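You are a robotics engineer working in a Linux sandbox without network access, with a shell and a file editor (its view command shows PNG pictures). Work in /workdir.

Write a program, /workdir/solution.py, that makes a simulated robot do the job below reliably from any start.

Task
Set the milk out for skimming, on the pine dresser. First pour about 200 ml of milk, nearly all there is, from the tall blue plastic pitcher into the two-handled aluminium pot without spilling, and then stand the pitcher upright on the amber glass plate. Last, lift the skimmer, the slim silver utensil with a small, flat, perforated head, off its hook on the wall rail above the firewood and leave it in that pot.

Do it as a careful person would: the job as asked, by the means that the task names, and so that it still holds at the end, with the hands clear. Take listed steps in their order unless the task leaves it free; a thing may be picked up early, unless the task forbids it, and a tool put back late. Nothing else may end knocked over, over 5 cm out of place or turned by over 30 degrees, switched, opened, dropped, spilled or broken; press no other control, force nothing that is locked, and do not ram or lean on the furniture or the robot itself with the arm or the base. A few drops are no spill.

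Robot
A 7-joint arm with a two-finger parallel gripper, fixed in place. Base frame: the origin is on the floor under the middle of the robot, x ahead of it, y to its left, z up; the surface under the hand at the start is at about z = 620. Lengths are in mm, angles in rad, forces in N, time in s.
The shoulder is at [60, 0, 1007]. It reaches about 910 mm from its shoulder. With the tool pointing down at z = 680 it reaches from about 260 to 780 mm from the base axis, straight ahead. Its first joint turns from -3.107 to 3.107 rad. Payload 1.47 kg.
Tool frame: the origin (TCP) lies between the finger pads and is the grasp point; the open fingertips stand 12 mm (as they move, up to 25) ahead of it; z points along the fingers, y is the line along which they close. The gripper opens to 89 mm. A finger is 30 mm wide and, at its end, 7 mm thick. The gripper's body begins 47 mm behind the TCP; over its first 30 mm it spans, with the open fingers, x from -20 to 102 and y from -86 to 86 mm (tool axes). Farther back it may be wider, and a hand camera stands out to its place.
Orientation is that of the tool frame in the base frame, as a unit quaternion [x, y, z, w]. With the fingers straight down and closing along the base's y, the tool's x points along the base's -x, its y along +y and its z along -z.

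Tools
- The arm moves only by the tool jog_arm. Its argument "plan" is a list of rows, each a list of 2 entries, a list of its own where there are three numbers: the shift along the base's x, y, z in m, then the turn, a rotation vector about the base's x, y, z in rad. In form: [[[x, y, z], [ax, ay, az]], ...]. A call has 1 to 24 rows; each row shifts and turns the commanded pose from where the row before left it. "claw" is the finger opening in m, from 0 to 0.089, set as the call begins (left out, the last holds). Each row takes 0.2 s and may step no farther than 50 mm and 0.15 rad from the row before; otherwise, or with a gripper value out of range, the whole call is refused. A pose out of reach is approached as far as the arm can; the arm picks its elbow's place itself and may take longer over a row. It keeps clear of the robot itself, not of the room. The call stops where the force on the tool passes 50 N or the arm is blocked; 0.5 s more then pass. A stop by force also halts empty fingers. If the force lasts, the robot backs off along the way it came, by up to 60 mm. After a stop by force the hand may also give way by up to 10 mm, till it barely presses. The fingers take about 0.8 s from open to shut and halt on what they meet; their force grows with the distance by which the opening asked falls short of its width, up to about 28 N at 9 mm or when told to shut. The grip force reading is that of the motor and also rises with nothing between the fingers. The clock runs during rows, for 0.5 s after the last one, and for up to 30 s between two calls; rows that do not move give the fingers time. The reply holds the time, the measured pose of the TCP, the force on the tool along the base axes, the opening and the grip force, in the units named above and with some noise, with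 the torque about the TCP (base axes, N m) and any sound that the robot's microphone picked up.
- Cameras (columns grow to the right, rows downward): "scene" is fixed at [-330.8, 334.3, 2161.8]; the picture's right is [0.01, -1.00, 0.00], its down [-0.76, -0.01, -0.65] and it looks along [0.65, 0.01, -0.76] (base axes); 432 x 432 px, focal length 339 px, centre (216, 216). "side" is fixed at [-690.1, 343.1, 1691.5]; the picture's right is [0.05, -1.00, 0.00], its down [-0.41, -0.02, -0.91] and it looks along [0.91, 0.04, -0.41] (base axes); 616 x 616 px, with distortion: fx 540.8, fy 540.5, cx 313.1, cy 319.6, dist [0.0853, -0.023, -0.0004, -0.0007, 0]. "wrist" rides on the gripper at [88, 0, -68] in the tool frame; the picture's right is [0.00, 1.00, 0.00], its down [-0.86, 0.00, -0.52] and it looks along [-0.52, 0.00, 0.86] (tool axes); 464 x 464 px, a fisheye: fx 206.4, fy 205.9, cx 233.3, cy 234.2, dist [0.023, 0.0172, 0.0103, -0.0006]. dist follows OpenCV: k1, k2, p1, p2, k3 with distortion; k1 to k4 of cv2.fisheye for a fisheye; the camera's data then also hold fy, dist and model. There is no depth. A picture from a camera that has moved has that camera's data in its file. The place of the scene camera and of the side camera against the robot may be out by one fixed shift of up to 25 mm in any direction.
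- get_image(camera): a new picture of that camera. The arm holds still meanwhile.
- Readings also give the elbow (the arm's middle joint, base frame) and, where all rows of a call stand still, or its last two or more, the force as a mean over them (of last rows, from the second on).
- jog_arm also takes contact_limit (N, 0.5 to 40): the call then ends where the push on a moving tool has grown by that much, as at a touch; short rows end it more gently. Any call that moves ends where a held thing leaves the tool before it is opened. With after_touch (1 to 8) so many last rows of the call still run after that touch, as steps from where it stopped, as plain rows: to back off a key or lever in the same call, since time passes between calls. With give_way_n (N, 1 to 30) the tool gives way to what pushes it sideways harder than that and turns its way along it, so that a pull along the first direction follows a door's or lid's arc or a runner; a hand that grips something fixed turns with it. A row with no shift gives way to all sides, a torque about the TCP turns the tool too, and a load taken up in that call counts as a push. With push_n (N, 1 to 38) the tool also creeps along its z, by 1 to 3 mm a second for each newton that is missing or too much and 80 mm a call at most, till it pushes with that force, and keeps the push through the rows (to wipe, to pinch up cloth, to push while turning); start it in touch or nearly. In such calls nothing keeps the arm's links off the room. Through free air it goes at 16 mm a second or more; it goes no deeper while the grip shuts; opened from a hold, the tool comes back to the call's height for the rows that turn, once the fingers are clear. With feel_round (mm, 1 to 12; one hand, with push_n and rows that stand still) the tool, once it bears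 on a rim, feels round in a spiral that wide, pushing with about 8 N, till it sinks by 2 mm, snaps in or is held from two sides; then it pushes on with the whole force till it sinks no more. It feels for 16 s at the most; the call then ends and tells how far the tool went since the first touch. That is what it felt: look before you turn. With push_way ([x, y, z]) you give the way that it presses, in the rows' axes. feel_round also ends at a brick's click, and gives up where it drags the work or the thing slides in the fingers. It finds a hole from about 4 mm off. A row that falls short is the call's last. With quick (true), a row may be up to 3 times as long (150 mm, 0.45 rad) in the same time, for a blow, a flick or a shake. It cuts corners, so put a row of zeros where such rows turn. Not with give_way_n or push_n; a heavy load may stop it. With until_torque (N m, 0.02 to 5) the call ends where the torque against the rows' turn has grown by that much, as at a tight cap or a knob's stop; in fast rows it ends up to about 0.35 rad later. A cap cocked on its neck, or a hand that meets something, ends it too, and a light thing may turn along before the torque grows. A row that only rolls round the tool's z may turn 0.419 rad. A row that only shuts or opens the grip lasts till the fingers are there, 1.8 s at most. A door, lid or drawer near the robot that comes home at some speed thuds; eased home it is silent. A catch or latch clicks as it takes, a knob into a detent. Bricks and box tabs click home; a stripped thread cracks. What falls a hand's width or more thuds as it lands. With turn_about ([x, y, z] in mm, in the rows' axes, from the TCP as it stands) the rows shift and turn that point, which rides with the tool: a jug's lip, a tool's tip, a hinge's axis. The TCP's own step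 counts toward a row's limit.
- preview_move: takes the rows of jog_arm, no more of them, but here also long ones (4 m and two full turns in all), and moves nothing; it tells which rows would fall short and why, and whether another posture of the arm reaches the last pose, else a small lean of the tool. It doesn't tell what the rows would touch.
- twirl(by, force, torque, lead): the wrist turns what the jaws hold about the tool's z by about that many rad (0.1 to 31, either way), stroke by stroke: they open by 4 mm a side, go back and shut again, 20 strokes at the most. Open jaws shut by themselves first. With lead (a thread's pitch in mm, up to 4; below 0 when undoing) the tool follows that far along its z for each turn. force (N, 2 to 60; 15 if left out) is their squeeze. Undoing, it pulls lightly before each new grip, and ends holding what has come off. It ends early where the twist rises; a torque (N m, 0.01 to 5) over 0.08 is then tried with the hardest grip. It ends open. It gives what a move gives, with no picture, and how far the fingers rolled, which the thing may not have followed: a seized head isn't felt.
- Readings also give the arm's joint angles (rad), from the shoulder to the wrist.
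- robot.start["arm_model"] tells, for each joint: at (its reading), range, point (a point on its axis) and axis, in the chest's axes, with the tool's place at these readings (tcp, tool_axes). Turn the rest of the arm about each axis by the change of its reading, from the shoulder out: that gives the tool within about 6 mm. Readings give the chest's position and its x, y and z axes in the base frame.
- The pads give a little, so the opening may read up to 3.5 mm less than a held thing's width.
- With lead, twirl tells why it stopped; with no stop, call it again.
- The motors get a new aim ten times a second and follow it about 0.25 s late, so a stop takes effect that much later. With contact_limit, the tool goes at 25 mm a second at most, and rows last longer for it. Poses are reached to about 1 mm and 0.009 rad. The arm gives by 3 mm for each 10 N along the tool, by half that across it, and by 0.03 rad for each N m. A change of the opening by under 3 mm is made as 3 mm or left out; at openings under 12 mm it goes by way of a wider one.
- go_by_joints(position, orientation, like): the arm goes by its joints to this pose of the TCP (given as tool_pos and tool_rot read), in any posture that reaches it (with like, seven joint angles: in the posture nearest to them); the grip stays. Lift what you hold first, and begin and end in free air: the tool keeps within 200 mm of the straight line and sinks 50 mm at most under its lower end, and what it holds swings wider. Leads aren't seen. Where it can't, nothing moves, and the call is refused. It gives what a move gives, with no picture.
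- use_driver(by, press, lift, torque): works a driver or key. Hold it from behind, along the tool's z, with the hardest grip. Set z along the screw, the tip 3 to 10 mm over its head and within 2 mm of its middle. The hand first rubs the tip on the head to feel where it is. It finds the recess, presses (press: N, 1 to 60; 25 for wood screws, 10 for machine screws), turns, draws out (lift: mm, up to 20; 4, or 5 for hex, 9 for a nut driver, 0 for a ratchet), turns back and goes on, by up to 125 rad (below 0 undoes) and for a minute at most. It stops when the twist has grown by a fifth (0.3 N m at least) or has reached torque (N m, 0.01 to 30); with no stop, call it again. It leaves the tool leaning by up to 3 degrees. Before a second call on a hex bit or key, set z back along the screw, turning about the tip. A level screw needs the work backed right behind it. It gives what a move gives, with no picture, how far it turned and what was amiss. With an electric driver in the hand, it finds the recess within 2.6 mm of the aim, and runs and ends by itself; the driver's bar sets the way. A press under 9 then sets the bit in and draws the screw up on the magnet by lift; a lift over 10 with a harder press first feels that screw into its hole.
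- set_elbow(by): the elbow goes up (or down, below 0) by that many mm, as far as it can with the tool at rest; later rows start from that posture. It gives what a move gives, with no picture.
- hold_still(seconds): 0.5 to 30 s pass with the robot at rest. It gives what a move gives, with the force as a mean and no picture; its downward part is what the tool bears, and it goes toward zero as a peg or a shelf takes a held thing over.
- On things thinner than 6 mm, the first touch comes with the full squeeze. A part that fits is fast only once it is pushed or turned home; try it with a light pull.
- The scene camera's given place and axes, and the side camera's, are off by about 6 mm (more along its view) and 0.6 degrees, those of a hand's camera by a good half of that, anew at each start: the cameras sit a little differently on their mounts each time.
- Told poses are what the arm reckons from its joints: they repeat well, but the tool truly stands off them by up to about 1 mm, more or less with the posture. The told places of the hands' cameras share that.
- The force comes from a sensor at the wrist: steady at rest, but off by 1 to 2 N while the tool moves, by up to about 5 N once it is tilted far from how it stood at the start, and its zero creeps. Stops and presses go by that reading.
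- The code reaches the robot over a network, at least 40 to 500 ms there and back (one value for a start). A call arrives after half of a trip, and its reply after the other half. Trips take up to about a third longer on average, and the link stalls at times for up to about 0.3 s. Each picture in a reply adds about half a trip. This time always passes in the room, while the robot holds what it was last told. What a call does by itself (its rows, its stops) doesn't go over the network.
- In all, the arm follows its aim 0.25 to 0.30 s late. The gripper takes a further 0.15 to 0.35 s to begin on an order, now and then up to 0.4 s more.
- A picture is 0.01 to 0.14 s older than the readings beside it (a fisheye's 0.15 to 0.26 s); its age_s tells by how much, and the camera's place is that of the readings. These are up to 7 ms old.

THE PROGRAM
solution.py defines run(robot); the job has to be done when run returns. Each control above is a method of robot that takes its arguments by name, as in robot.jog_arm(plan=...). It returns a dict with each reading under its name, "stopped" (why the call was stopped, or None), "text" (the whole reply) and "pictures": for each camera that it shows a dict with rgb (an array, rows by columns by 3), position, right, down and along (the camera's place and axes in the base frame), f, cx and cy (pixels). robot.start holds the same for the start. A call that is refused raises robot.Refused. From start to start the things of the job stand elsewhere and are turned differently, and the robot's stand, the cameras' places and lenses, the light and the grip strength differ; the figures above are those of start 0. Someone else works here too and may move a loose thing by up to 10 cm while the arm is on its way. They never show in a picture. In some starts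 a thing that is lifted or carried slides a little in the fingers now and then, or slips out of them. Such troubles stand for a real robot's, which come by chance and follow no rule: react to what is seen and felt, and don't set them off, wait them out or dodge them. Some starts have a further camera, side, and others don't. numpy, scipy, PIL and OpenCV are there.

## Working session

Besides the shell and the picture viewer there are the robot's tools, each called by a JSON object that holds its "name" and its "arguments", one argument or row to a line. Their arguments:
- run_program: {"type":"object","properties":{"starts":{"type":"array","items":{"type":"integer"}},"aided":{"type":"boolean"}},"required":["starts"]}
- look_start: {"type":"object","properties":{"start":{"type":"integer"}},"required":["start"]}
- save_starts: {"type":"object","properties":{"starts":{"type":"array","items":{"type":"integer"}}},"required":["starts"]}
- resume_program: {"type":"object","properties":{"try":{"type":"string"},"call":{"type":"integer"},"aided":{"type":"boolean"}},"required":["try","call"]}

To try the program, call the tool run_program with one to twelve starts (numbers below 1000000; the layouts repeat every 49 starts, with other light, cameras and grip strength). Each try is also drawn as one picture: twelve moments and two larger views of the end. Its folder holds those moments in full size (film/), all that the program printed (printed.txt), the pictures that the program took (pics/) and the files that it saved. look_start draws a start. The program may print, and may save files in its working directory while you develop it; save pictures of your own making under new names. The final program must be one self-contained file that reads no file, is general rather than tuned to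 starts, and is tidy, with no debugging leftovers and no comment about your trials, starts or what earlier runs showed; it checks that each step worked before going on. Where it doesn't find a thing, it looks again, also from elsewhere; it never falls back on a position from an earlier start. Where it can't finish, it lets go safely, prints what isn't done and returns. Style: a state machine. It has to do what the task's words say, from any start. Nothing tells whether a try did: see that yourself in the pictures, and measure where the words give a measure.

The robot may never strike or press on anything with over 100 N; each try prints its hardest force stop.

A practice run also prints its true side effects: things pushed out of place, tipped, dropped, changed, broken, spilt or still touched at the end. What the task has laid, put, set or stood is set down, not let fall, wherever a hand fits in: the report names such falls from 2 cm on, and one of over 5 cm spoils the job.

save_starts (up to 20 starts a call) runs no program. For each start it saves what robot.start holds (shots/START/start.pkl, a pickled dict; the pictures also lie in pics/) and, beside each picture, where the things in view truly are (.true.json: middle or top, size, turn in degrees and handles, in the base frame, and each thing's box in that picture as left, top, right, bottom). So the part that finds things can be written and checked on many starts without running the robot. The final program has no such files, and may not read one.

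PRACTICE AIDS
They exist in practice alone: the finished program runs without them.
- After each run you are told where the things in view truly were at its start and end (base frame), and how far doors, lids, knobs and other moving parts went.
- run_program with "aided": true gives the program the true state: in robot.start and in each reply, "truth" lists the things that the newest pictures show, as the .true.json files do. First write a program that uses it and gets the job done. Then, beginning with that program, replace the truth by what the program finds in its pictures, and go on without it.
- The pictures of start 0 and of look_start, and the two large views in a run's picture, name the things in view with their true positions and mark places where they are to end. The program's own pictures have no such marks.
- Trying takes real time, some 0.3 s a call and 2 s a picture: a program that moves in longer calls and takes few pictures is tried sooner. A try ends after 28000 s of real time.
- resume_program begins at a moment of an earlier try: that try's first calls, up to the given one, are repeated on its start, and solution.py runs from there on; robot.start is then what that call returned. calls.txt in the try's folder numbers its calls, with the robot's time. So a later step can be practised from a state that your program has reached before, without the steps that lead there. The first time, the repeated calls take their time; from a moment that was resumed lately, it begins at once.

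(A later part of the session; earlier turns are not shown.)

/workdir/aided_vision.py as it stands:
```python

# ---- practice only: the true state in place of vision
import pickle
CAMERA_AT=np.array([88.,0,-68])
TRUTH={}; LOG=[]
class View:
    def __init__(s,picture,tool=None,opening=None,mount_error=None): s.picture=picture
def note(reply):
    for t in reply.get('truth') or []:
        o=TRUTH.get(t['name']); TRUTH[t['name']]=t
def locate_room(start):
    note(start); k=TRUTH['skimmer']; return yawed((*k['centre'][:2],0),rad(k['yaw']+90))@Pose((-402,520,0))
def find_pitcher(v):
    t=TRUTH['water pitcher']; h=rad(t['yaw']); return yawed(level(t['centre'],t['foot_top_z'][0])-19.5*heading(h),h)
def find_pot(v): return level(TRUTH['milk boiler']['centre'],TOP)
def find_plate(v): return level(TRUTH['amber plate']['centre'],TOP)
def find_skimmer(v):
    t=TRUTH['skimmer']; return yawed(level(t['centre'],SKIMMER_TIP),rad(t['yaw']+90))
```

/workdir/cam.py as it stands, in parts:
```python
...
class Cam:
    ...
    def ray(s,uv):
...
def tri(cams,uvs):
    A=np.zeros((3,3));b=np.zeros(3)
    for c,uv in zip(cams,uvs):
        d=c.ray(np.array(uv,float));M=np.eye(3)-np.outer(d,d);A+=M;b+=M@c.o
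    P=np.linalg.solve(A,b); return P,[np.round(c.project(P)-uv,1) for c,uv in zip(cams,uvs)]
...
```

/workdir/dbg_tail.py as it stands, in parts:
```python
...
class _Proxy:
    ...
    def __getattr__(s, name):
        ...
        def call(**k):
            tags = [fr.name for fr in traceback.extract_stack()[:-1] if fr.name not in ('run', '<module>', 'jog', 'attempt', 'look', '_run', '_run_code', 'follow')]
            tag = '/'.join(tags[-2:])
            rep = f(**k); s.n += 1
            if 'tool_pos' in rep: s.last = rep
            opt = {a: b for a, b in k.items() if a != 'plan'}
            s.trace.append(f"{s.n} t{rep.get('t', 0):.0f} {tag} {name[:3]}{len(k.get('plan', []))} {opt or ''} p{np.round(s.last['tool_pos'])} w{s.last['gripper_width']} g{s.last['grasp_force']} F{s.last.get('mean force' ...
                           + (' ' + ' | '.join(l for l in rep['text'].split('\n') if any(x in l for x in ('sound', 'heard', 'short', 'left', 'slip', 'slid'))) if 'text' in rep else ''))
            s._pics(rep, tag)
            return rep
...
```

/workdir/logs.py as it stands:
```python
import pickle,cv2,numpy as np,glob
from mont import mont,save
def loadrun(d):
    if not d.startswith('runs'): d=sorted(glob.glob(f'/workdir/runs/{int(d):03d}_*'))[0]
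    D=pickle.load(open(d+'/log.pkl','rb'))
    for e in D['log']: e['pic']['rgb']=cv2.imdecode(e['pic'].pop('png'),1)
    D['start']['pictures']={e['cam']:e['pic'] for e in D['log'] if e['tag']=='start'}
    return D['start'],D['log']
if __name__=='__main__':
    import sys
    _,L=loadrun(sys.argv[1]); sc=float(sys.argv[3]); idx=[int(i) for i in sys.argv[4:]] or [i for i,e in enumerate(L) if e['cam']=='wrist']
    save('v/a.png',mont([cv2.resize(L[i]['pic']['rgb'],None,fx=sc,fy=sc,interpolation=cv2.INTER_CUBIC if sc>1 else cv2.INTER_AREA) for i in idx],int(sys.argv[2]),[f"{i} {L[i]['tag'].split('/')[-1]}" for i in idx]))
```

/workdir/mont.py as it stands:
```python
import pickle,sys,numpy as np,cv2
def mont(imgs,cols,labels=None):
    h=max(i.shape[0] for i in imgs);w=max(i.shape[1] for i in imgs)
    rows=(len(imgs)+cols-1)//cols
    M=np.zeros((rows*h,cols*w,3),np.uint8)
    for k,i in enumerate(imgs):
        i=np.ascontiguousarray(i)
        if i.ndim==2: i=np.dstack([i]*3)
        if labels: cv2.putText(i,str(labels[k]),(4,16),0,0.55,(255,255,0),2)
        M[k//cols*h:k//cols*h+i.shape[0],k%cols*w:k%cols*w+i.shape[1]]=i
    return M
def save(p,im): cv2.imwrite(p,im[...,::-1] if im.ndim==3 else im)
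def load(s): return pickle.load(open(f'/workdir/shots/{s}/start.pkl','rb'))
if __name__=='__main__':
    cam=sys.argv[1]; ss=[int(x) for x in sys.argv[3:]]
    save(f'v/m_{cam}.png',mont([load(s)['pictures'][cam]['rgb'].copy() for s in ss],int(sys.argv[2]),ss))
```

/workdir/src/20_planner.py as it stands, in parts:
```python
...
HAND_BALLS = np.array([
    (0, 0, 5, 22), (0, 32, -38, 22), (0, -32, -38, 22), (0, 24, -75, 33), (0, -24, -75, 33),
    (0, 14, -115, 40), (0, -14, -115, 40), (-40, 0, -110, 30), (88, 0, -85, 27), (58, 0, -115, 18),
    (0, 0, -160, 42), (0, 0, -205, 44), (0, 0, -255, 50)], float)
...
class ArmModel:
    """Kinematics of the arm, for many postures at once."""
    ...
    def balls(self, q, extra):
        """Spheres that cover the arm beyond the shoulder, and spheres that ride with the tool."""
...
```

```bash
cd /workdir && cat > tr.sh <<'E'
#!/bin/bash
# tr.sh rundir from to : compact trace
grep -v -E "get0|load jog" $1/trace.txt | sed -E "s/ +/ /g; s/\.0,/,/g; s/\.0\]/]/g; s/stopped in row/STOP/; s/the force on the tool changed.*/touch/; s/contact_limit/cl/" | awk -v a=$2 -v b=$3 '/^[0-9]/{n=$1} n>=a&&n<=b' | cut -c1-${4:-150}
E
chmod +x tr.sh; echo 0; ./tr.sh runs/010_start0 140 152; echo 3; ./tr.sh runs/010_start3 145 160 200; echo 5; ./tr.sh runs/010_start5 146 178
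```

```text
0
140 t290 _run_module_as_main/park jog24 p[ 19. 566. 1029.] w7.2 g28.2 F[-0.3, -0.4, -1.5] T[0.11, -0.07, 0] 
 truth water pitcher [9, 504, 979] yaw -78.0 tilt 1 z [907, 1050]
141 t292 _run_module_as_main/park jog7 p[ 41. 577. 1029.] w7.2 g28.1 F[-0.3, 0, -1.6] T[0.02, -0.11, 0] 
 truth water pitcher [-12, 544, 978] yaw -126.0 tilt 1 z [907, 1050]
142 t293 park/lower jog3 p[ 41. 578. 997.] w7.2 g28.2 F[-0.3, 0, -1.3] T[0.03, -0.09, 0] 
 truth water pitcher [-12, 545, 947] yaw -126.0 tilt 1 z [875, 1019]
143 t296 park/lower jog9 {'cl': 2.5} p[ 41. 579. 985.] w7.2 g27.8 F[0, 0.5, -0.1] T[-0.04, -0.06, 0] STOP 8: touch
 truth water pitcher [-12, 545, 936] yaw -126.0 tilt 1 z [864, 1007]
144 t298 park/set_opening jog6 {'claw': 0.04} p[ 41. 579. 985.] w39.6 g0.1 F[-0.17, 0.21, -0.25] T[-0.03, -0.03, 0] 
145 t300 _run_module_as_main/park jog5 p[ 41. 577. 1050.] w39.6 g0.0 F[-0.4, 0.1, -0.4] T[-0.01, -0.05, -0.01] 
146 t306 look_down_at/travel jog24 {'claw': 0.089} p[ 43. 570. 1332.] w88.7 g0.1 F[0, -0.3, 0.2] T[0.01, -0.02, -0.01] 
147 t308 look_down_at/travel jog5 {'claw': 0.089} p[ 3. 521. 1151.] w88.7 g0.1 F[0, 0.6, -0.1] T[-0.05, -0.01, -0.01] 
149 t310 _run_module_as_main/take_by_handle jog11 {'claw': 0.045} p[ -67. 464. 1099.] w45.2 g0.1 F[-0.4, 0.7, -0.1] T[-0.04, -0.03, -0.08] out of reac
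151 t315 _run_module_as_main/take_by_handle jog13 {'cl': 6} p[ -61. 478. 1044.] w45.2 g0.1 F[-0.3, -0.2, -0.1] T[0.02, -0.03, -0.02] out of reach, app
152 t318 take_by_handle/set_opening jog6 {'claw': 0.0} p[ -61. 478. 1044.] w0.0 g22.6 F[-0.27, -0.12, -0.01] T[0.02, -0.03, -0.02] 
3
145 t269 park/set_opening jog6 {'claw': 0.04} p[ 391. 524. 1001.] w40.0 g0.0 F[-0.32, -0.05, 0.97] T[0, -0.03, -0.01] 
146 t271 _run_module_as_main/park jog4 p[ 391. 524. 1049.] w40.0 g0.1 F[-0.3, -0.3, 0.8] T[0.03, -0.05, -0.02] 
147 t276 look_down_at/travel jog24 {'claw': 0.089} p[ 397. 498. 1272.] w88.8 g0.0 F[-0.5, 0.6, -1.1] T[0.02, -0.09, -0.1] 
148 t278 look_down_at/travel jog4 {'claw': 0.089} p[ 324. 486. 1152.] w88.8 g0.1 F[-0.3, 0, -0.7] T[0.04, -0.05, -0.04] 
150 t282 _run_module_as_main/take_by_handle jog14 {'claw': 0.045} p[ 214. 549. 1006.] w45.1 g0.2 F[-0.2, 0.5, 1.5] T[-0.02, 0.2, -0.08] 
152 t285 _run_module_as_main/take_by_handle jog6 {'cl': 6} p[261. 539. 980.] w45.1 g0.1 F[-0.7, 0.7, 1.6] T[-0.02, 0.18, -0.08] 
153 t288 take_by_handle/set_opening jog6 {'claw': 0.0} p[261. 539. 980.] w8.0 g28.0 F[-0.73, 0.68, 1.57] T[-0.07, 0.21, -0.08] 
155 t290 _run_module_as_main/take_by_handle jog5 p[ 261. 540. 1026.] w8.0 g28.4 F[-0.7, 0.7, 0] T[-0.01, 0.22, -0.09] 
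 truth water pitcher [325, 524, 981] yaw 167.0 tilt 0 z [910, 1051]
157 t292 _run_module_as_main/stand_on_plate jog8 p[ 385. 595. 1026.] w0.0 g20.6 F[-2, 0.8, 2.9] T[-0.06, 0.18, -0.11] STOP 8: the held thing left the tool; the commanded pose is now the measured one s
 truth water pitcher [433, 581, 935] yaw 157.0 tilt 0 z [865, 1005]
 truth amber plate [603, 597, 877] yaw 90.0 tilt 0 z [865, 890]
5
146 t258 look_down_at/travel jog17 {'claw': 0.089} p[ 374. 536. 1150.] w88.3 g0.1 F[-0.6, -0.1, 0.3] T[-0.01, -0.06, -0.03] 
148 t262 _run_module_as_main/take_by_handle jog13 {'claw': 0.045} p[ 263. 598. 1007.] w44.8 g0.0 F[-0.9, 0.6, 0.3] T[-0.01, 0, -0.01] 
150 t265 _run_module_as_main/take_by_handle jog6 {'cl': 6} p[311. 590. 979.] w44.8 g0.0 F[-0.9, 0.9, 0.3] T[-0.03, 0.01, -0.05] 
151 t267 take_by_handle/set_opening jog6 {'claw': 0.0} p[311. 590. 979.] w8.0 g27.8 F[-0.88, 0.62, 0.4] T[0.01, 0.02, -0.05] 
153 t269 _run_module_as_main/take_by_handle jog5 p[ 310. 590. 1026.] w8.0 g27.9 F[-0.6, 0.8, -0.8] T[-0.01, 0.13, -0.05] 
 truth water pitcher [374, 579, 982] yaw 170.0 tilt 0 z [911, 1052]
155 t271 _run_module_as_main/stand_on_plate jog6 p[ 410. 592. 1027.] w8.0 g27.7 F[-3.1, 0.9, 3.7] T[-0.03, 0.02, -0.08] 
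 truth water pitcher [453, 590, 948] yaw 179.0 tilt 13 z [862, 1033]
 truth amber plate [616, 592, 877] yaw -173.0 tilt 0 z [865, 890]
157 t272 _run_module_as_main/stand_on_plate jog1 p[ 420. 592. 1026.] w8.0 g27.5 F[-2.8, 1.1, 4.3] T[-0.03, -0.02, -0.05] 
 truth water pitcher [463, 590, 948] yaw 179.0 tilt 13 z [862, 1033]
 truth amber plate [626, 592, 877] yaw -171.0 tilt 0 z [865, 890]
159 t273 _run_module_as_main/stand_on_plate jog1 p[ 429. 592. 1026.] w8.0 g27.7 F[-3.8, 0.7, 6.3] T[0.02, -0.11, -0.05] 
 truth water pitcher [473, 590, 948] yaw 179.0 tilt 13 z [862, 1033]
 truth amber plate [634, 592, 877] yaw -170.0 tilt 0 z [865, 890]
161 t275 _run_module_as_main/stand_on_plate jog6 p[ 541. 591. 1025.] w8.0 g15.7 F[-4.8, -0.7, 14.6] T[-0.34, 0, -0.12] 
 truth water pitcher [565, 589, 961] yaw 178.0 tilt 41 z [860, 1061]
 truth amber plate [697, 594, 877] yaw -162.0 tilt 0 z [865, 890]
163 t276 _run_module_as_main/stand_on_plate jog3 p[ 497. 592. 1015.] w8.0 g27.7 F[0.1, -0.4, 4.8] T[-0.23, -0.34, -0.15] 
 truth water pitcher [539, 590, 957] yaw 179.0 tilt 26 z [862, 1051]
165 t278 _run_module_as_main/stand_on_plate jog6 p[ 598. 597. 1019.] w7.7 g27.9 F[-4.4, 0.9, 7.1] T[-0.04, 0.62, -0.06] 
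 truth water pitcher [609, 597, 956] yaw -179.0 tilt 62 z [861, 1050]
 truth amber plate [705, 593, 896] yaw -162.0 tilt 19 z [843, 949]
167 t280 _run_module_as_main/stand_on_plate jog5 p[ 512. 593. 1020.] w7.7 g27.7 F[-0.4, 0.9, 2.8] T[0.02, 0.07, -0.06] 
 truth water pitcher [525, 593, 957] yaw 180.0 tilt 60 z [861, 1052]
 truth amber plate [697, 594, 877] yaw -162.0 tilt 0 z [865, 890]
169 t282 _run_module_as_main/stand_on_plate jog1 p[ 492. 595. 1024.] w7.7 g28.4 F[-0.7, 0.9, -0.8] T[-0.04, 0.04, -0.07] 
 truth water pitcher [505, 595, 961] yaw -180.0 tilt 60 z [866, 1056]
171 t284 _run_module_as_main/stand_on_plate jog6 p[ 601. 594. 1020.] w7.7 g28.5 F[-2.1, 1.1, 2.1] T[-0.07, 0.23, -0.09] 
 truth water pitcher [605, 594, 956] yaw -179.0 tilt 70 z [867, 1046]
 truth amber plate [701, 594, 890] yaw -161.0 tilt 13 z [850, 930]
173 t285 stand_on_plate/lower jog2 p[ 606. 593. 1014.] w7.7 g27.5 F[-1.4, 1.2, 16] T[0, 0.58, -0.06] 
 truth water pitcher [607, 594, 950] yaw -178.0 tilt 72 z [862, 1039]
 truth amber plate [698, 592, 897] yaw -162.0 tilt 20 z [842, 951]
174 t286 stand_on_plate/lower jog15 {'cl': 2.5} p[ 607. 594. 1015.] w7.7 g28.4 F[-1.7, 1.2, 3] T[0, 0.16, -0.07] STOP 3: touch
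 truth water pitcher [607, 594, 952] yaw -179.0 tilt 72 z [864, 1039]
 truth amber plate [699, 592, 895] yaw -162.0 tilt 18 z [845, 945]
175 t289 stand_on_plate/set_opening jog6 {'claw': 0.04} p[ 605. 594. 1013.] w39.7 g0.3 F[-0.78, 1.05, 1.03] T[-0.04, 0.03, -0.07] 
 truth water pitcher [586, 591, 957] yaw 78.0 tilt 90 z [876, 1037]
 truth amber plate [693, 591, 877] yaw -163.0 tilt 0 z [865, 890]
176 t290 _run_module_as_main/stand_on_plate jog5 p[ 550. 594. 1019.] w39.7 g0.0 F[-0.6, 0.8, 0.5] T[-0.02, 0.05, -0.05] 
 truth water pitcher [563, 592, 950] yaw 136.0 tilt 69 z [853, 1048]
178 t292 _run_module_as_main/stand_on_plate jog3 p[ 481. 594. 1020.] w39.7 g0.1 F[-0.5, 0.5, 0.5] T[-0.01, 0.04, -0.01] 
 truth water pitcher [562, 597, 950] yaw 131.0 tilt 70 z [851, 1049]
```

```bash
cd /workdir && sed -i "s/'_run_code', 'follow')/'_run_code', '_run_module_as_main', 'follow')/" dbg_tail.py && sed -i 's/s\/contact_limit\/cl\/"/s\/contact_limit\/cl\/; s\/_run_module_as_main.\/\/"/' tr.sh && grep -E "^(149|151) " runs/010_start0/trace.txt | cut -c100-500; grep -E "^157 " runs/010_start3/trace.txt | cut -c100-700;  echo; ./tr.sh runs/010_start3 5 144 110 | grep -v -E "wait|brush"; python - <<'E'
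from logs import *
s,L=loadrun('runs/010_start0'); print([ (e['call'],np.round(e['q'],2).tolist()) for e in L[-3:]])
E
```

```text
[-0.4, 0.7, -0.1] T[-0.04, -0.03, -0.08]   out of reach, approached as far as the arm can: row 6 (row 6: the arm would meet the robot's body; short by 4.0 mm and 0.017 rad)
0.1 F[-0.3, -0.2, -0.1] T[0.02, -0.03, -0.02]   out of reach, approached as far as the arm can: row 7 (row 7: the arm would meet the robot's body; short by 9.0 mm and 0.035 rad)
 T[-0.06, 0.18, -0.11] stopped in row 8: the held thing left the tool; the commanded pose is now the measured one  stopped in row 8: the held thing left the tool; the commanded pose is now the measured one

6 t15 take_by_rim jog7 {'claw': 0.05} p[ 270. 609. 1049.] w49.9 g0.0 F[-0.3, -0.2, 0.3] T[0.02, -0.05, 0] 
8 t18 take_by_rim jog7 {'cl': 6} p[270. 608. 986.] w49.9 g0.1 F[-1.1, 0, 0.3] T[0.01, -0.16, 0] 
9 t21 take_by_rim/set_opening jog6 {'claw': 0.0} p[270. 608. 986.] w4.5 g26.4 F[-0.57, -0.01, 0.31] T[0.01, -0
11 t23 take_by_rim jog5 p[ 270. 608. 1029.] w4.5 g26.6 F[-0.5, 0, -3.2] T[-0.03, 0.07, 0] 
 truth water pitcher [335, 616, 978] yaw -4.0 tilt 0 z [907, 1049]
13 t25 bring_to_pot jog7 p[ 377. 540. 1032.] w2.9 g25.6 F[-0.8, 0.2, -3.1] T[-0.02, 0.07, 0] 
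 truth water pitcher [441, 535, 980] yaw -18.0 tilt 1 z [908, 1051]
15 t28 bring_to_pot jog11 p[ 405. 440. 1092.] w2.9 g25.0 F[-0.5, 1.1, -6.1] T[0.04, 0.15, -0.02] 
 truth water pitcher [456, 484, 1044] yaw -6.0 tilt 55 z [939, 1150]
38 t59 _pour/tip_to jog3 p[ 411. 417. 1097.] w2.9 g25.5 F[-0.7, 1.7, -6.6] T[0.08, 0.17, -0.03] 
 truth water pitcher [460, 468, 1054] yaw -1.0 tilt 64 z [952, 1157]
39 t65 _pour/tip_to jog24 p[ 414. 401. 1095.] w2.9 g25.3 F[-1, 2.4, -5.8] T[0.16, 0.17, -0.03] 
 truth water pitcher [461, 461, 1063] yaw 8.0 tilt 78 z [970, 1155]
40 t66 _pour/tip_to jog3 p[ 416. 399. 1095.] w2.9 g25.7 F[-0.9, 2.5, -5.5] T[0.19, 0.17, -0.04] 
 truth water pitcher [463, 460, 1065] yaw 9.0 tilt 80 z [974, 1155]
42 t74 _pour/tip_to jog10 p[ 404. 441. 1092.] w2.9 g24.9 F[-0.9, 1.4, -4.6] T[0.02, 0.09, -0.05] 
 truth water pitcher [455, 486, 1044] yaw -5.0 tilt 55 z [939, 1149]
63 t104 _pour/tip_to jog3 p[ 410. 417. 1097.] w2.9 g24.9 F[-0.7, 2.1, -4.9] T[0.08, 0.13, -0.01] 
 truth water pitcher [459, 468, 1054] yaw -1.0 tilt 64 z [952, 1157]
64 t110 _pour/tip_to jog24 p[ 415. 401. 1095.] w2.9 g25.3 F[-1.2, 2.6, -5.4] T[0.23, 0.16, -0.07] 
 truth water pitcher [462, 461, 1063] yaw 8.0 tilt 78 z [971, 1155]
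65 t112 _pour/tip_to jog10 p[ 417. 392. 1093.] w2.9 g25.1 F[-1, 2.6, -5.1] T[0.29, 0.17, -0.04] 
 truth water pitcher [463, 456, 1066] yaw 12.0 tilt 84 z [980, 1152]
67 t120 _pour/tip_to jog12 p[ 405. 440. 1091.] w2.9 g25.0 F[-0.6, 1.3, -4] T[0.08, 0.08, -0.04] 
 truth water pitcher [456, 485, 1044] yaw -5.0 tilt 55 z [938, 1149]
88 t151 _pour/tip_to jog3 p[ 410. 417. 1096.] w2.9 g25.6 F[-0.3, 1.8, -4.5] T[0.15, 0.14, 0.01] 
 truth water pitcher [459, 468, 1053] yaw -1.0 tilt 64 z [951, 1156]
89 t156 _pour/tip_to jog24 p[ 415. 401. 1095.] w2.9 g25.3 F[-0.4, 2.2, -4.5] T[0.23, 0.14, 0.01] 
 truth water pitcher [463, 461, 1063] yaw 8.0 tilt 78 z [971, 1155]
90 t160 _pour/tip_to jog15 p[ 418. 388. 1091.] w2.9 g25.4 F[-0.6, 3.1, -4.5] T[0.29, 0.17, 0.02] 
 truth water pitcher [465, 453, 1067] yaw 13.0 tilt 87 z [983, 1150]
92 t168 _pour/tip_to jog13 p[ 405. 440. 1092.] w2.9 g25.0 F[-0.6, 1.3, -3.5] T[0.07, 0.07, -0.05] 
 truth water pitcher [456, 485, 1044] yaw -5.0 tilt 55 z [939, 1150]
113 t199 _pour/tip_to jog3 p[ 410. 417. 1097.] w2.9 g25.3 F[-0.5, 1.7, -3.9] T[0.14, 0.11, -0.01] 
 truth water pitcher [460, 468, 1054] yaw -1.0 tilt 64 z [952, 1157]
114 t204 _pour/tip_to jog24 p[ 415. 400. 1095.] w2.9 g25.1 F[-0.4, 2.4, -4.2] T[0.24, 0.15, 0.03] 
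 truth water pitcher [462, 462, 1062] yaw 7.0 tilt 77 z [968, 1155]
115 t210 _pour/tip_to jog24 p[ 420. 382. 1091.] w2.9 g25.1 F[-0.4, 3.2, -4.2] T[0.35, 0.15, 0.06] 
 truth water pitcher [465, 450, 1070] yaw 16.0 tilt 91 z [989, 1152]
116 t213 _pour/tip_to jog12 p[ 422. 371. 1092.] w2.9 g25.2 F[-0.6, 3.5, -3.9] T[0.4, 0.17, 0.03] 
 truth water pitcher [466, 442, 1079] yaw 21.0 tilt 99 z [989, 1169]
118 t222 _pour/tip_to jog18 p[ 405. 440. 1092.] w2.9 g24.8 F[-0.2, 1, -3.3] T[0.09, 0.09, -0.01] 
 truth water pitcher [456, 485, 1042] yaw -6.0 tilt 53 z [937, 1148]
 truth water pitcher [455, 486, 1044] yaw -6.0 tilt 53 z [938, 1149]
 truth water pitcher [455, 486, 1042] yaw -6.0 tilt 53 z [937, 1148]
139 t254 _pour jog11 p[ 378. 539. 1032.] w2.9 g25.4 F[-0.2, 0.1, -0.6] T[0, 0.03, -0.01] 
 truth water pitcher [442, 533, 978] yaw -18.0 tilt 1 z [906, 1050]
141 t261 park jog24 p[ 366. 524. 1100.] w2.9 g25.0 F[-0.1, 0.2, -0.9] T[0.01, -0.03, -0.01] 
 truth water pitcher [322, 477, 1033] yaw -146.0 tilt 1 z [962, 1104]
142 t263 park jog7 p[ 390. 525. 1099.] w2.9 g24.9 F[-0.5, 0, -0.2] T[-0.01, -0.12, -0.02] 
 truth water pitcher [326, 525, 1033] yaw 167.0 tilt 1 z [962, 1103]
143 t265 park/lower jog9 p[ 391. 524. 1001.] w2.9 g24.6 F[-0.9, -0.6, 6.3] T[-0.2, 0, -0.02] 
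 truth water pitcher [326, 524, 935] yaw 167.0 tilt 0 z [865, 1005]
144 t267 park/lower jog10 {'cl': 2.5} p[ 391. 524. 1001.] w2.9 g25.1 F[-0.6, -0.2, 1.2] T[0, -0.05, -0.01] STO
[(139, [1.82, 0.04, -0.18, 1.81, 0.0, 1.29, -0.45]), (148, [2.56, -0.36, -0.74, 1.98, -0.39, 0.89, 0.27]), (150, [2.22, -0.38, -0.1, 2.35, -1.18, 0.9, 1.57])]
```

View /workdir/runs/010_start0/film.png

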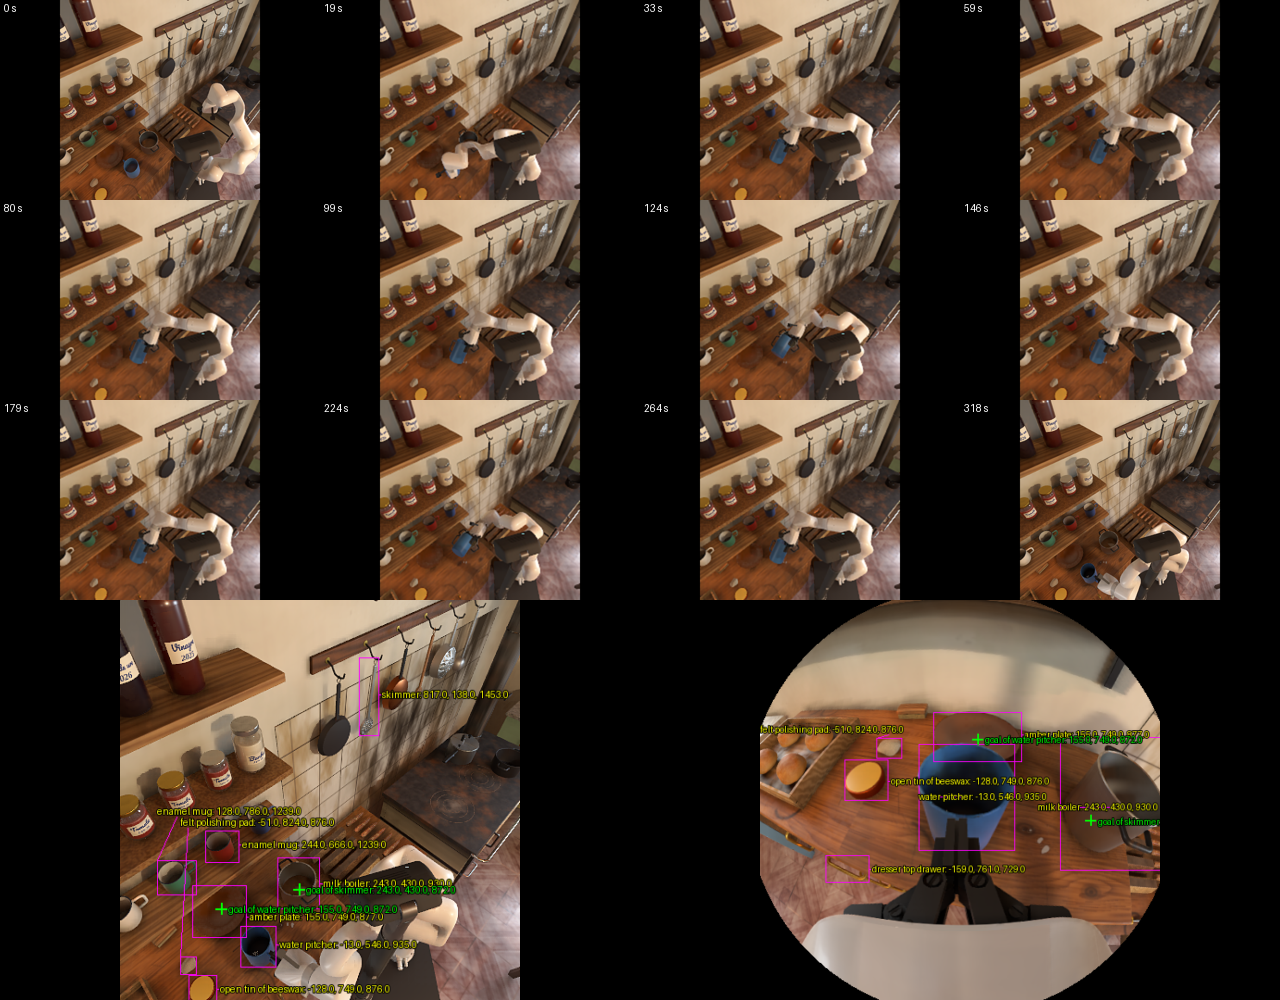

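```bash
cd /workdir
ls runs/010_start0/film runs/010_start0/pics | head -50 | tr '\n' ' '; python - <<'E'
from logs import *
from mont import load
s,L=loadrun('runs/010_start0')
ims=[cv2.resize(L[-2]['pic']['rgb'],None,fx=1.5,fy=1.5,interpolation=cv2.INTER_CUBIC),cv2.resize(L[-1]['pic']['rgb'],None,fx=1.5,fy=1.5,interpolation=cv2.INTER_CUBIC)]
lab=['a','b']
for n in (0,12,13,19):
    p=load(n)['pictures']; k='side' if 'side' in p else 'scene'; ims.append(cv2.resize(p[k]['rgb'],(696,696))); lab.append(f'{n}{k}')
save('v/a.png',mont(ims,3,lab))
E
```

```text
runs/010_start0/film: 00_0s.png 01_19s.png 02_33s.png 03_59s.png 04_80s.png 05_99s.png 06_124s.png 07_146s.png 08_179s.png 09_224s.png 10_264s.png 11_318s.png  runs/010_start0/pics: 000_scene.json 000_scene.png 000_side.json 000_side.png 000_wrist.json 000_wrist.png 003_wrist.json 003_wrist.png 005_wrist.json 005_wrist.png 008_wrist.json 008_wrist.png 012_wrist.json 012_wrist.png 014_wrist.json 014_wrist.png 016_wrist.json 016_wrist.png 019_wrist.json 019_wrist.png 020_scene.json 020_scene.png 170_wrist.json 170_wrist.png 181_wrist.json 181_wrist.png 183_wrist.json 183_wrist.png 
```

View /workdir/v/a.png

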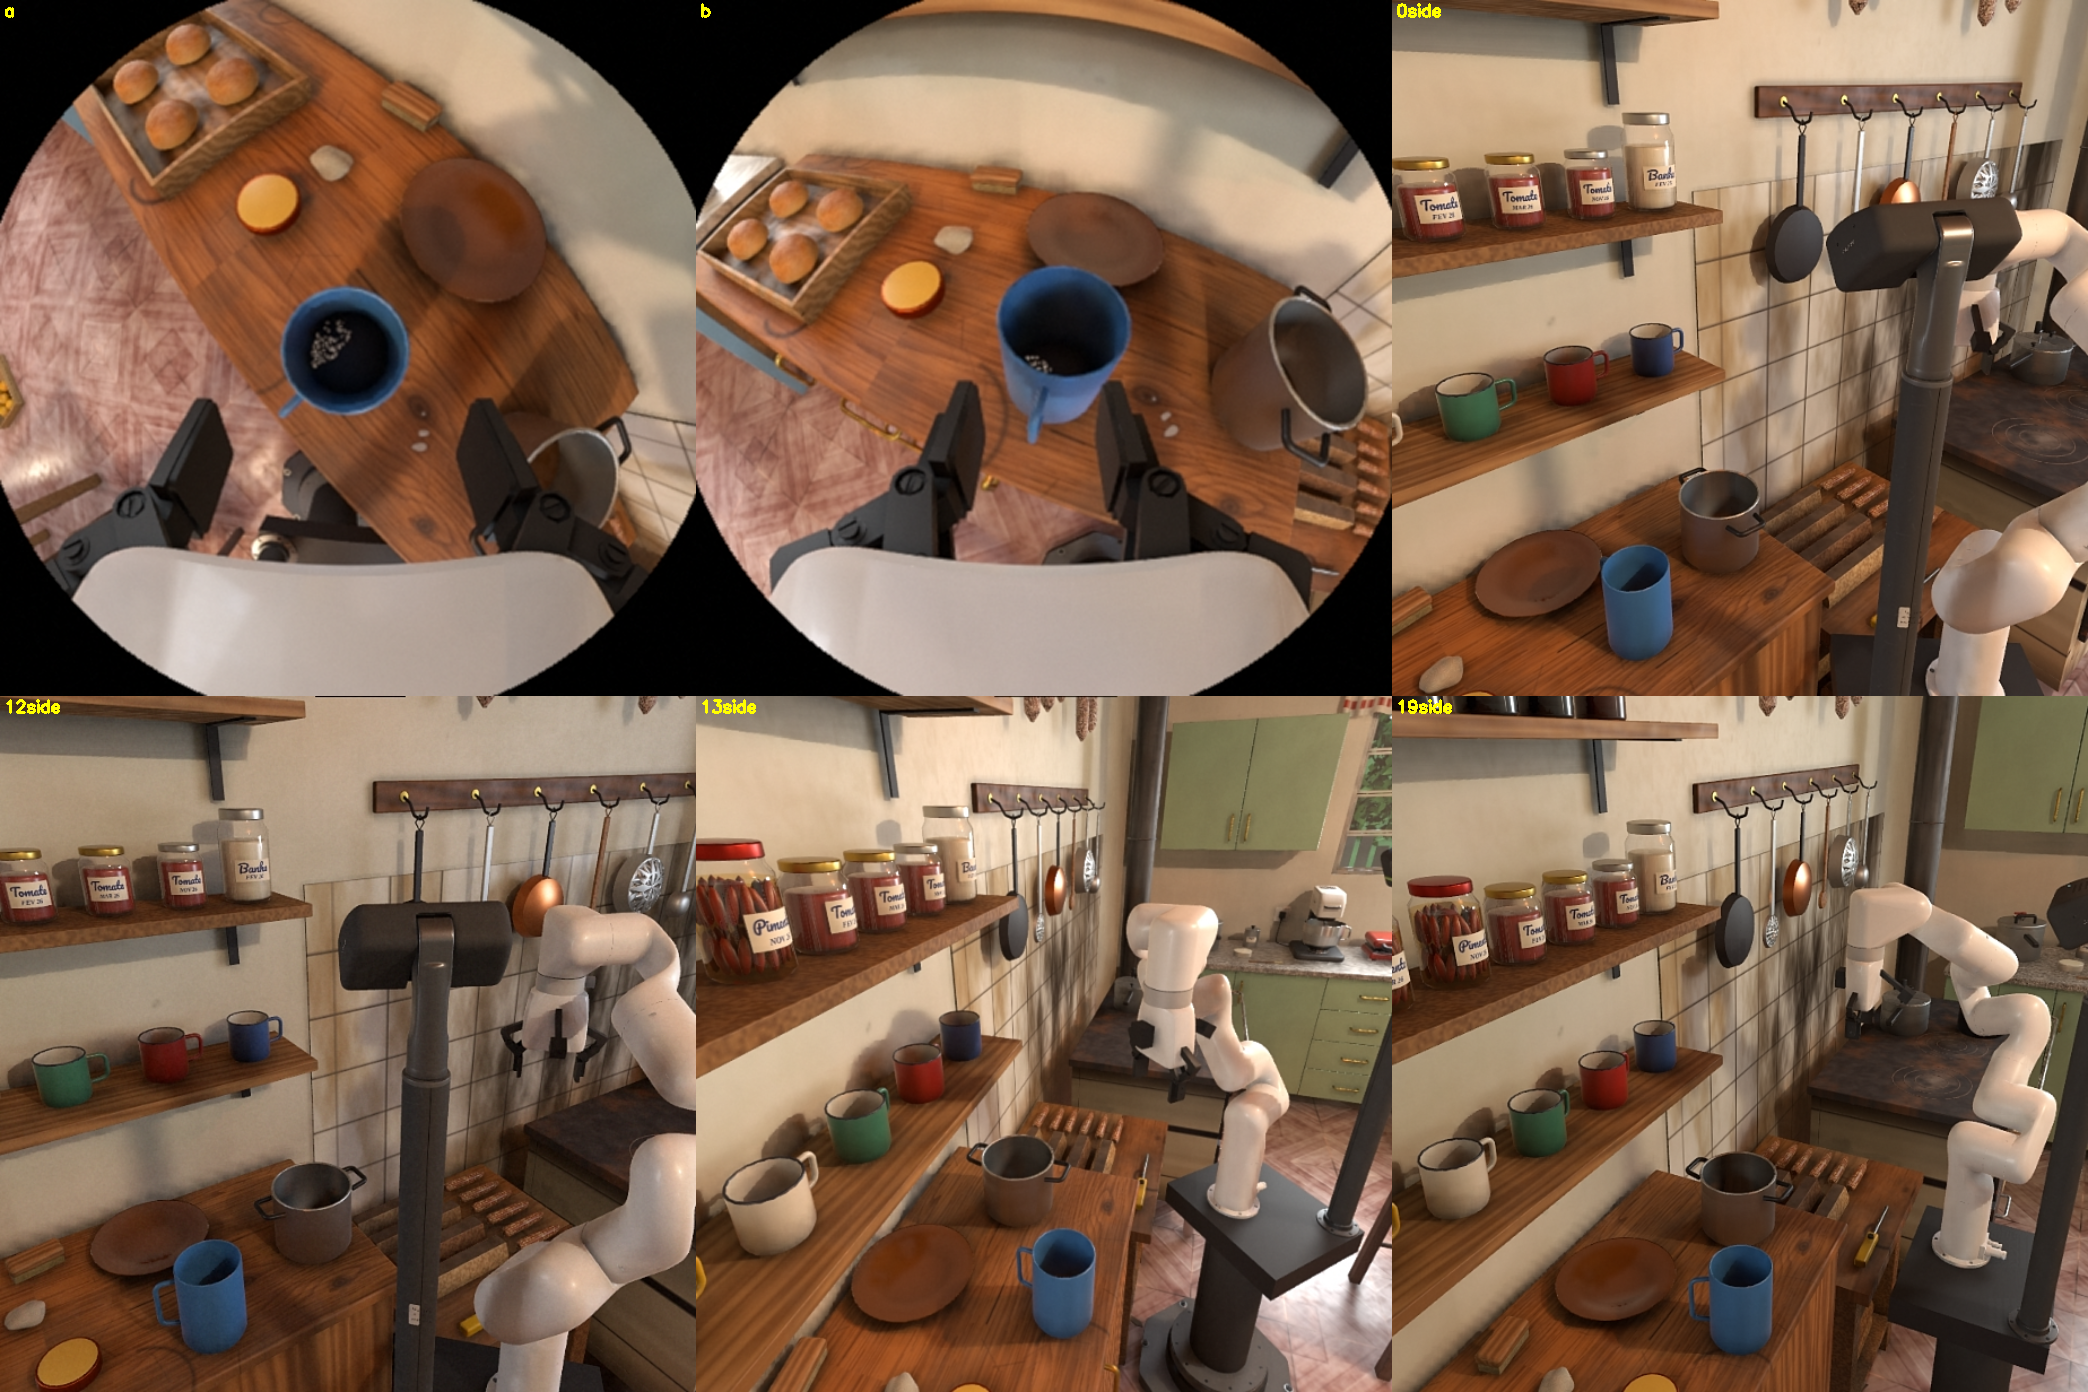

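```bash
cd /workdir && cat > t5.py <<'E'
from mock import *
from cam import *
C={n:Cam(load(n)['pictures']['side']) for n in (0,12,13,19)}
def sc(n,u,v): k=C[n].rgb.shape[0]/696; return (u*k,v*k)
for name,obs in dict(foot=[(19,641,632),(13,642,522)],tube=[(0,534,380),(12,425,382)],head=[(0,532,243),(12,426,249),(19,695,216)]).items():
    print(name,tri([C[n] for n,_,_ in obs],[sc(*o) for o in obs]))
for n in C: print(n,C[n].o,C[n].f,C[n].rgb.shape)
for n,u,v in ((19,641,632),(13,642,522)):
    d=C[n].ray(np.array(sc(n,u,v))); print(C[n].o+d*(745-C[n].o[2])/d[2])
m=ArmModel(load(0))
for q in ([2.22,-0.38,-0.1,2.35,-1.18,0.9,1.57],):
    c,r=m.balls(np.array([q]),HAND_BALLS); print(np.c_[c[0],r].round())
E
python t5.py
```

```text
foot (array([-119.29,  159.75,  736.43]), [array([ 1.7, -2.8]), array([0.5, 2.8])])
tube (array([ -72.22,  175.09, 1398.94]), [array([-0. , -0.4]), array([-0. ,  0.3])])
head (array([ -69.44,  187.78, 1548.46]), [array([6.1, 0.5]), array([-5.4, -1.1]), array([-1.4,  0.5])])
0 [-690.1  343.1 1691.5] [540.8 540.5] (616, 616, 3)
12 [-691.7  119.5 1699.6] [546.8 546.5] (616, 616, 3)
13 [ 948.2  664.5 1663.8] [450.3 450. ] (616, 616, 3)
19 [ -76.  1380.2 1796.8] [630.4 630.1] (616, 616, 3)
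[-116.41  179.95  745.  ]
[-117.74  157.13  745.  ]
[[ 100.  -45. 1298.   75.]
 [  80.  -22. 1153.   70.]
 [ -84.  247. 1236.   48.]
 [ -92.  221. 1194.   45.]
 [ -76.  274. 1278.   45.]
 [ -39.  178. 1271.   58.]
 [   6.  108. 1306.   56.]
 [  50.   38. 1341.   60.]
 [ -64.  468. 1094.   22.]
 [ -50.  423. 1120.   22.]
 [-109.  448. 1115.   22.]
 [ -71.  398. 1139.   33.]
 [-115.  416. 1136.   33.]
 [ -94.  371. 1160.   40.]
 [-120.  382. 1158.   40.]
 [-112.  360. 1123.   30.]
 [ -82.  446. 1217.   27.]
 [ -98.  407. 1208.   18.]
 [-123.  343. 1184.   42.]
 [-139.  308. 1208.   44.]
 [-157.  270. 1236.   50.]]
```

```bash
cd /workdir && python - <<'E'
from logs import *
ims=[];lab=[]
for n in (1,2,3,4,5,0):
    s,L=loadrun(f'runs/010_start{n}')
    i=[k for k,e in enumerate(L) if e['cam']=='scene' and e['tag']!='start']
    ims+=[L[i[0]-1]['pic']['rgb'],L[i[0]]['pic']['rgb']]; lab+=[n,n]
    if len(i)>1: ims.append(L[i[1]]['pic']['rgb']); lab.append(n)
save('v/a.png',mont([cv2.resize(i,(400,400),interpolation=cv2.INTER_AREA) for i in ims],6,lab))
E
```

```text
(no output)
```

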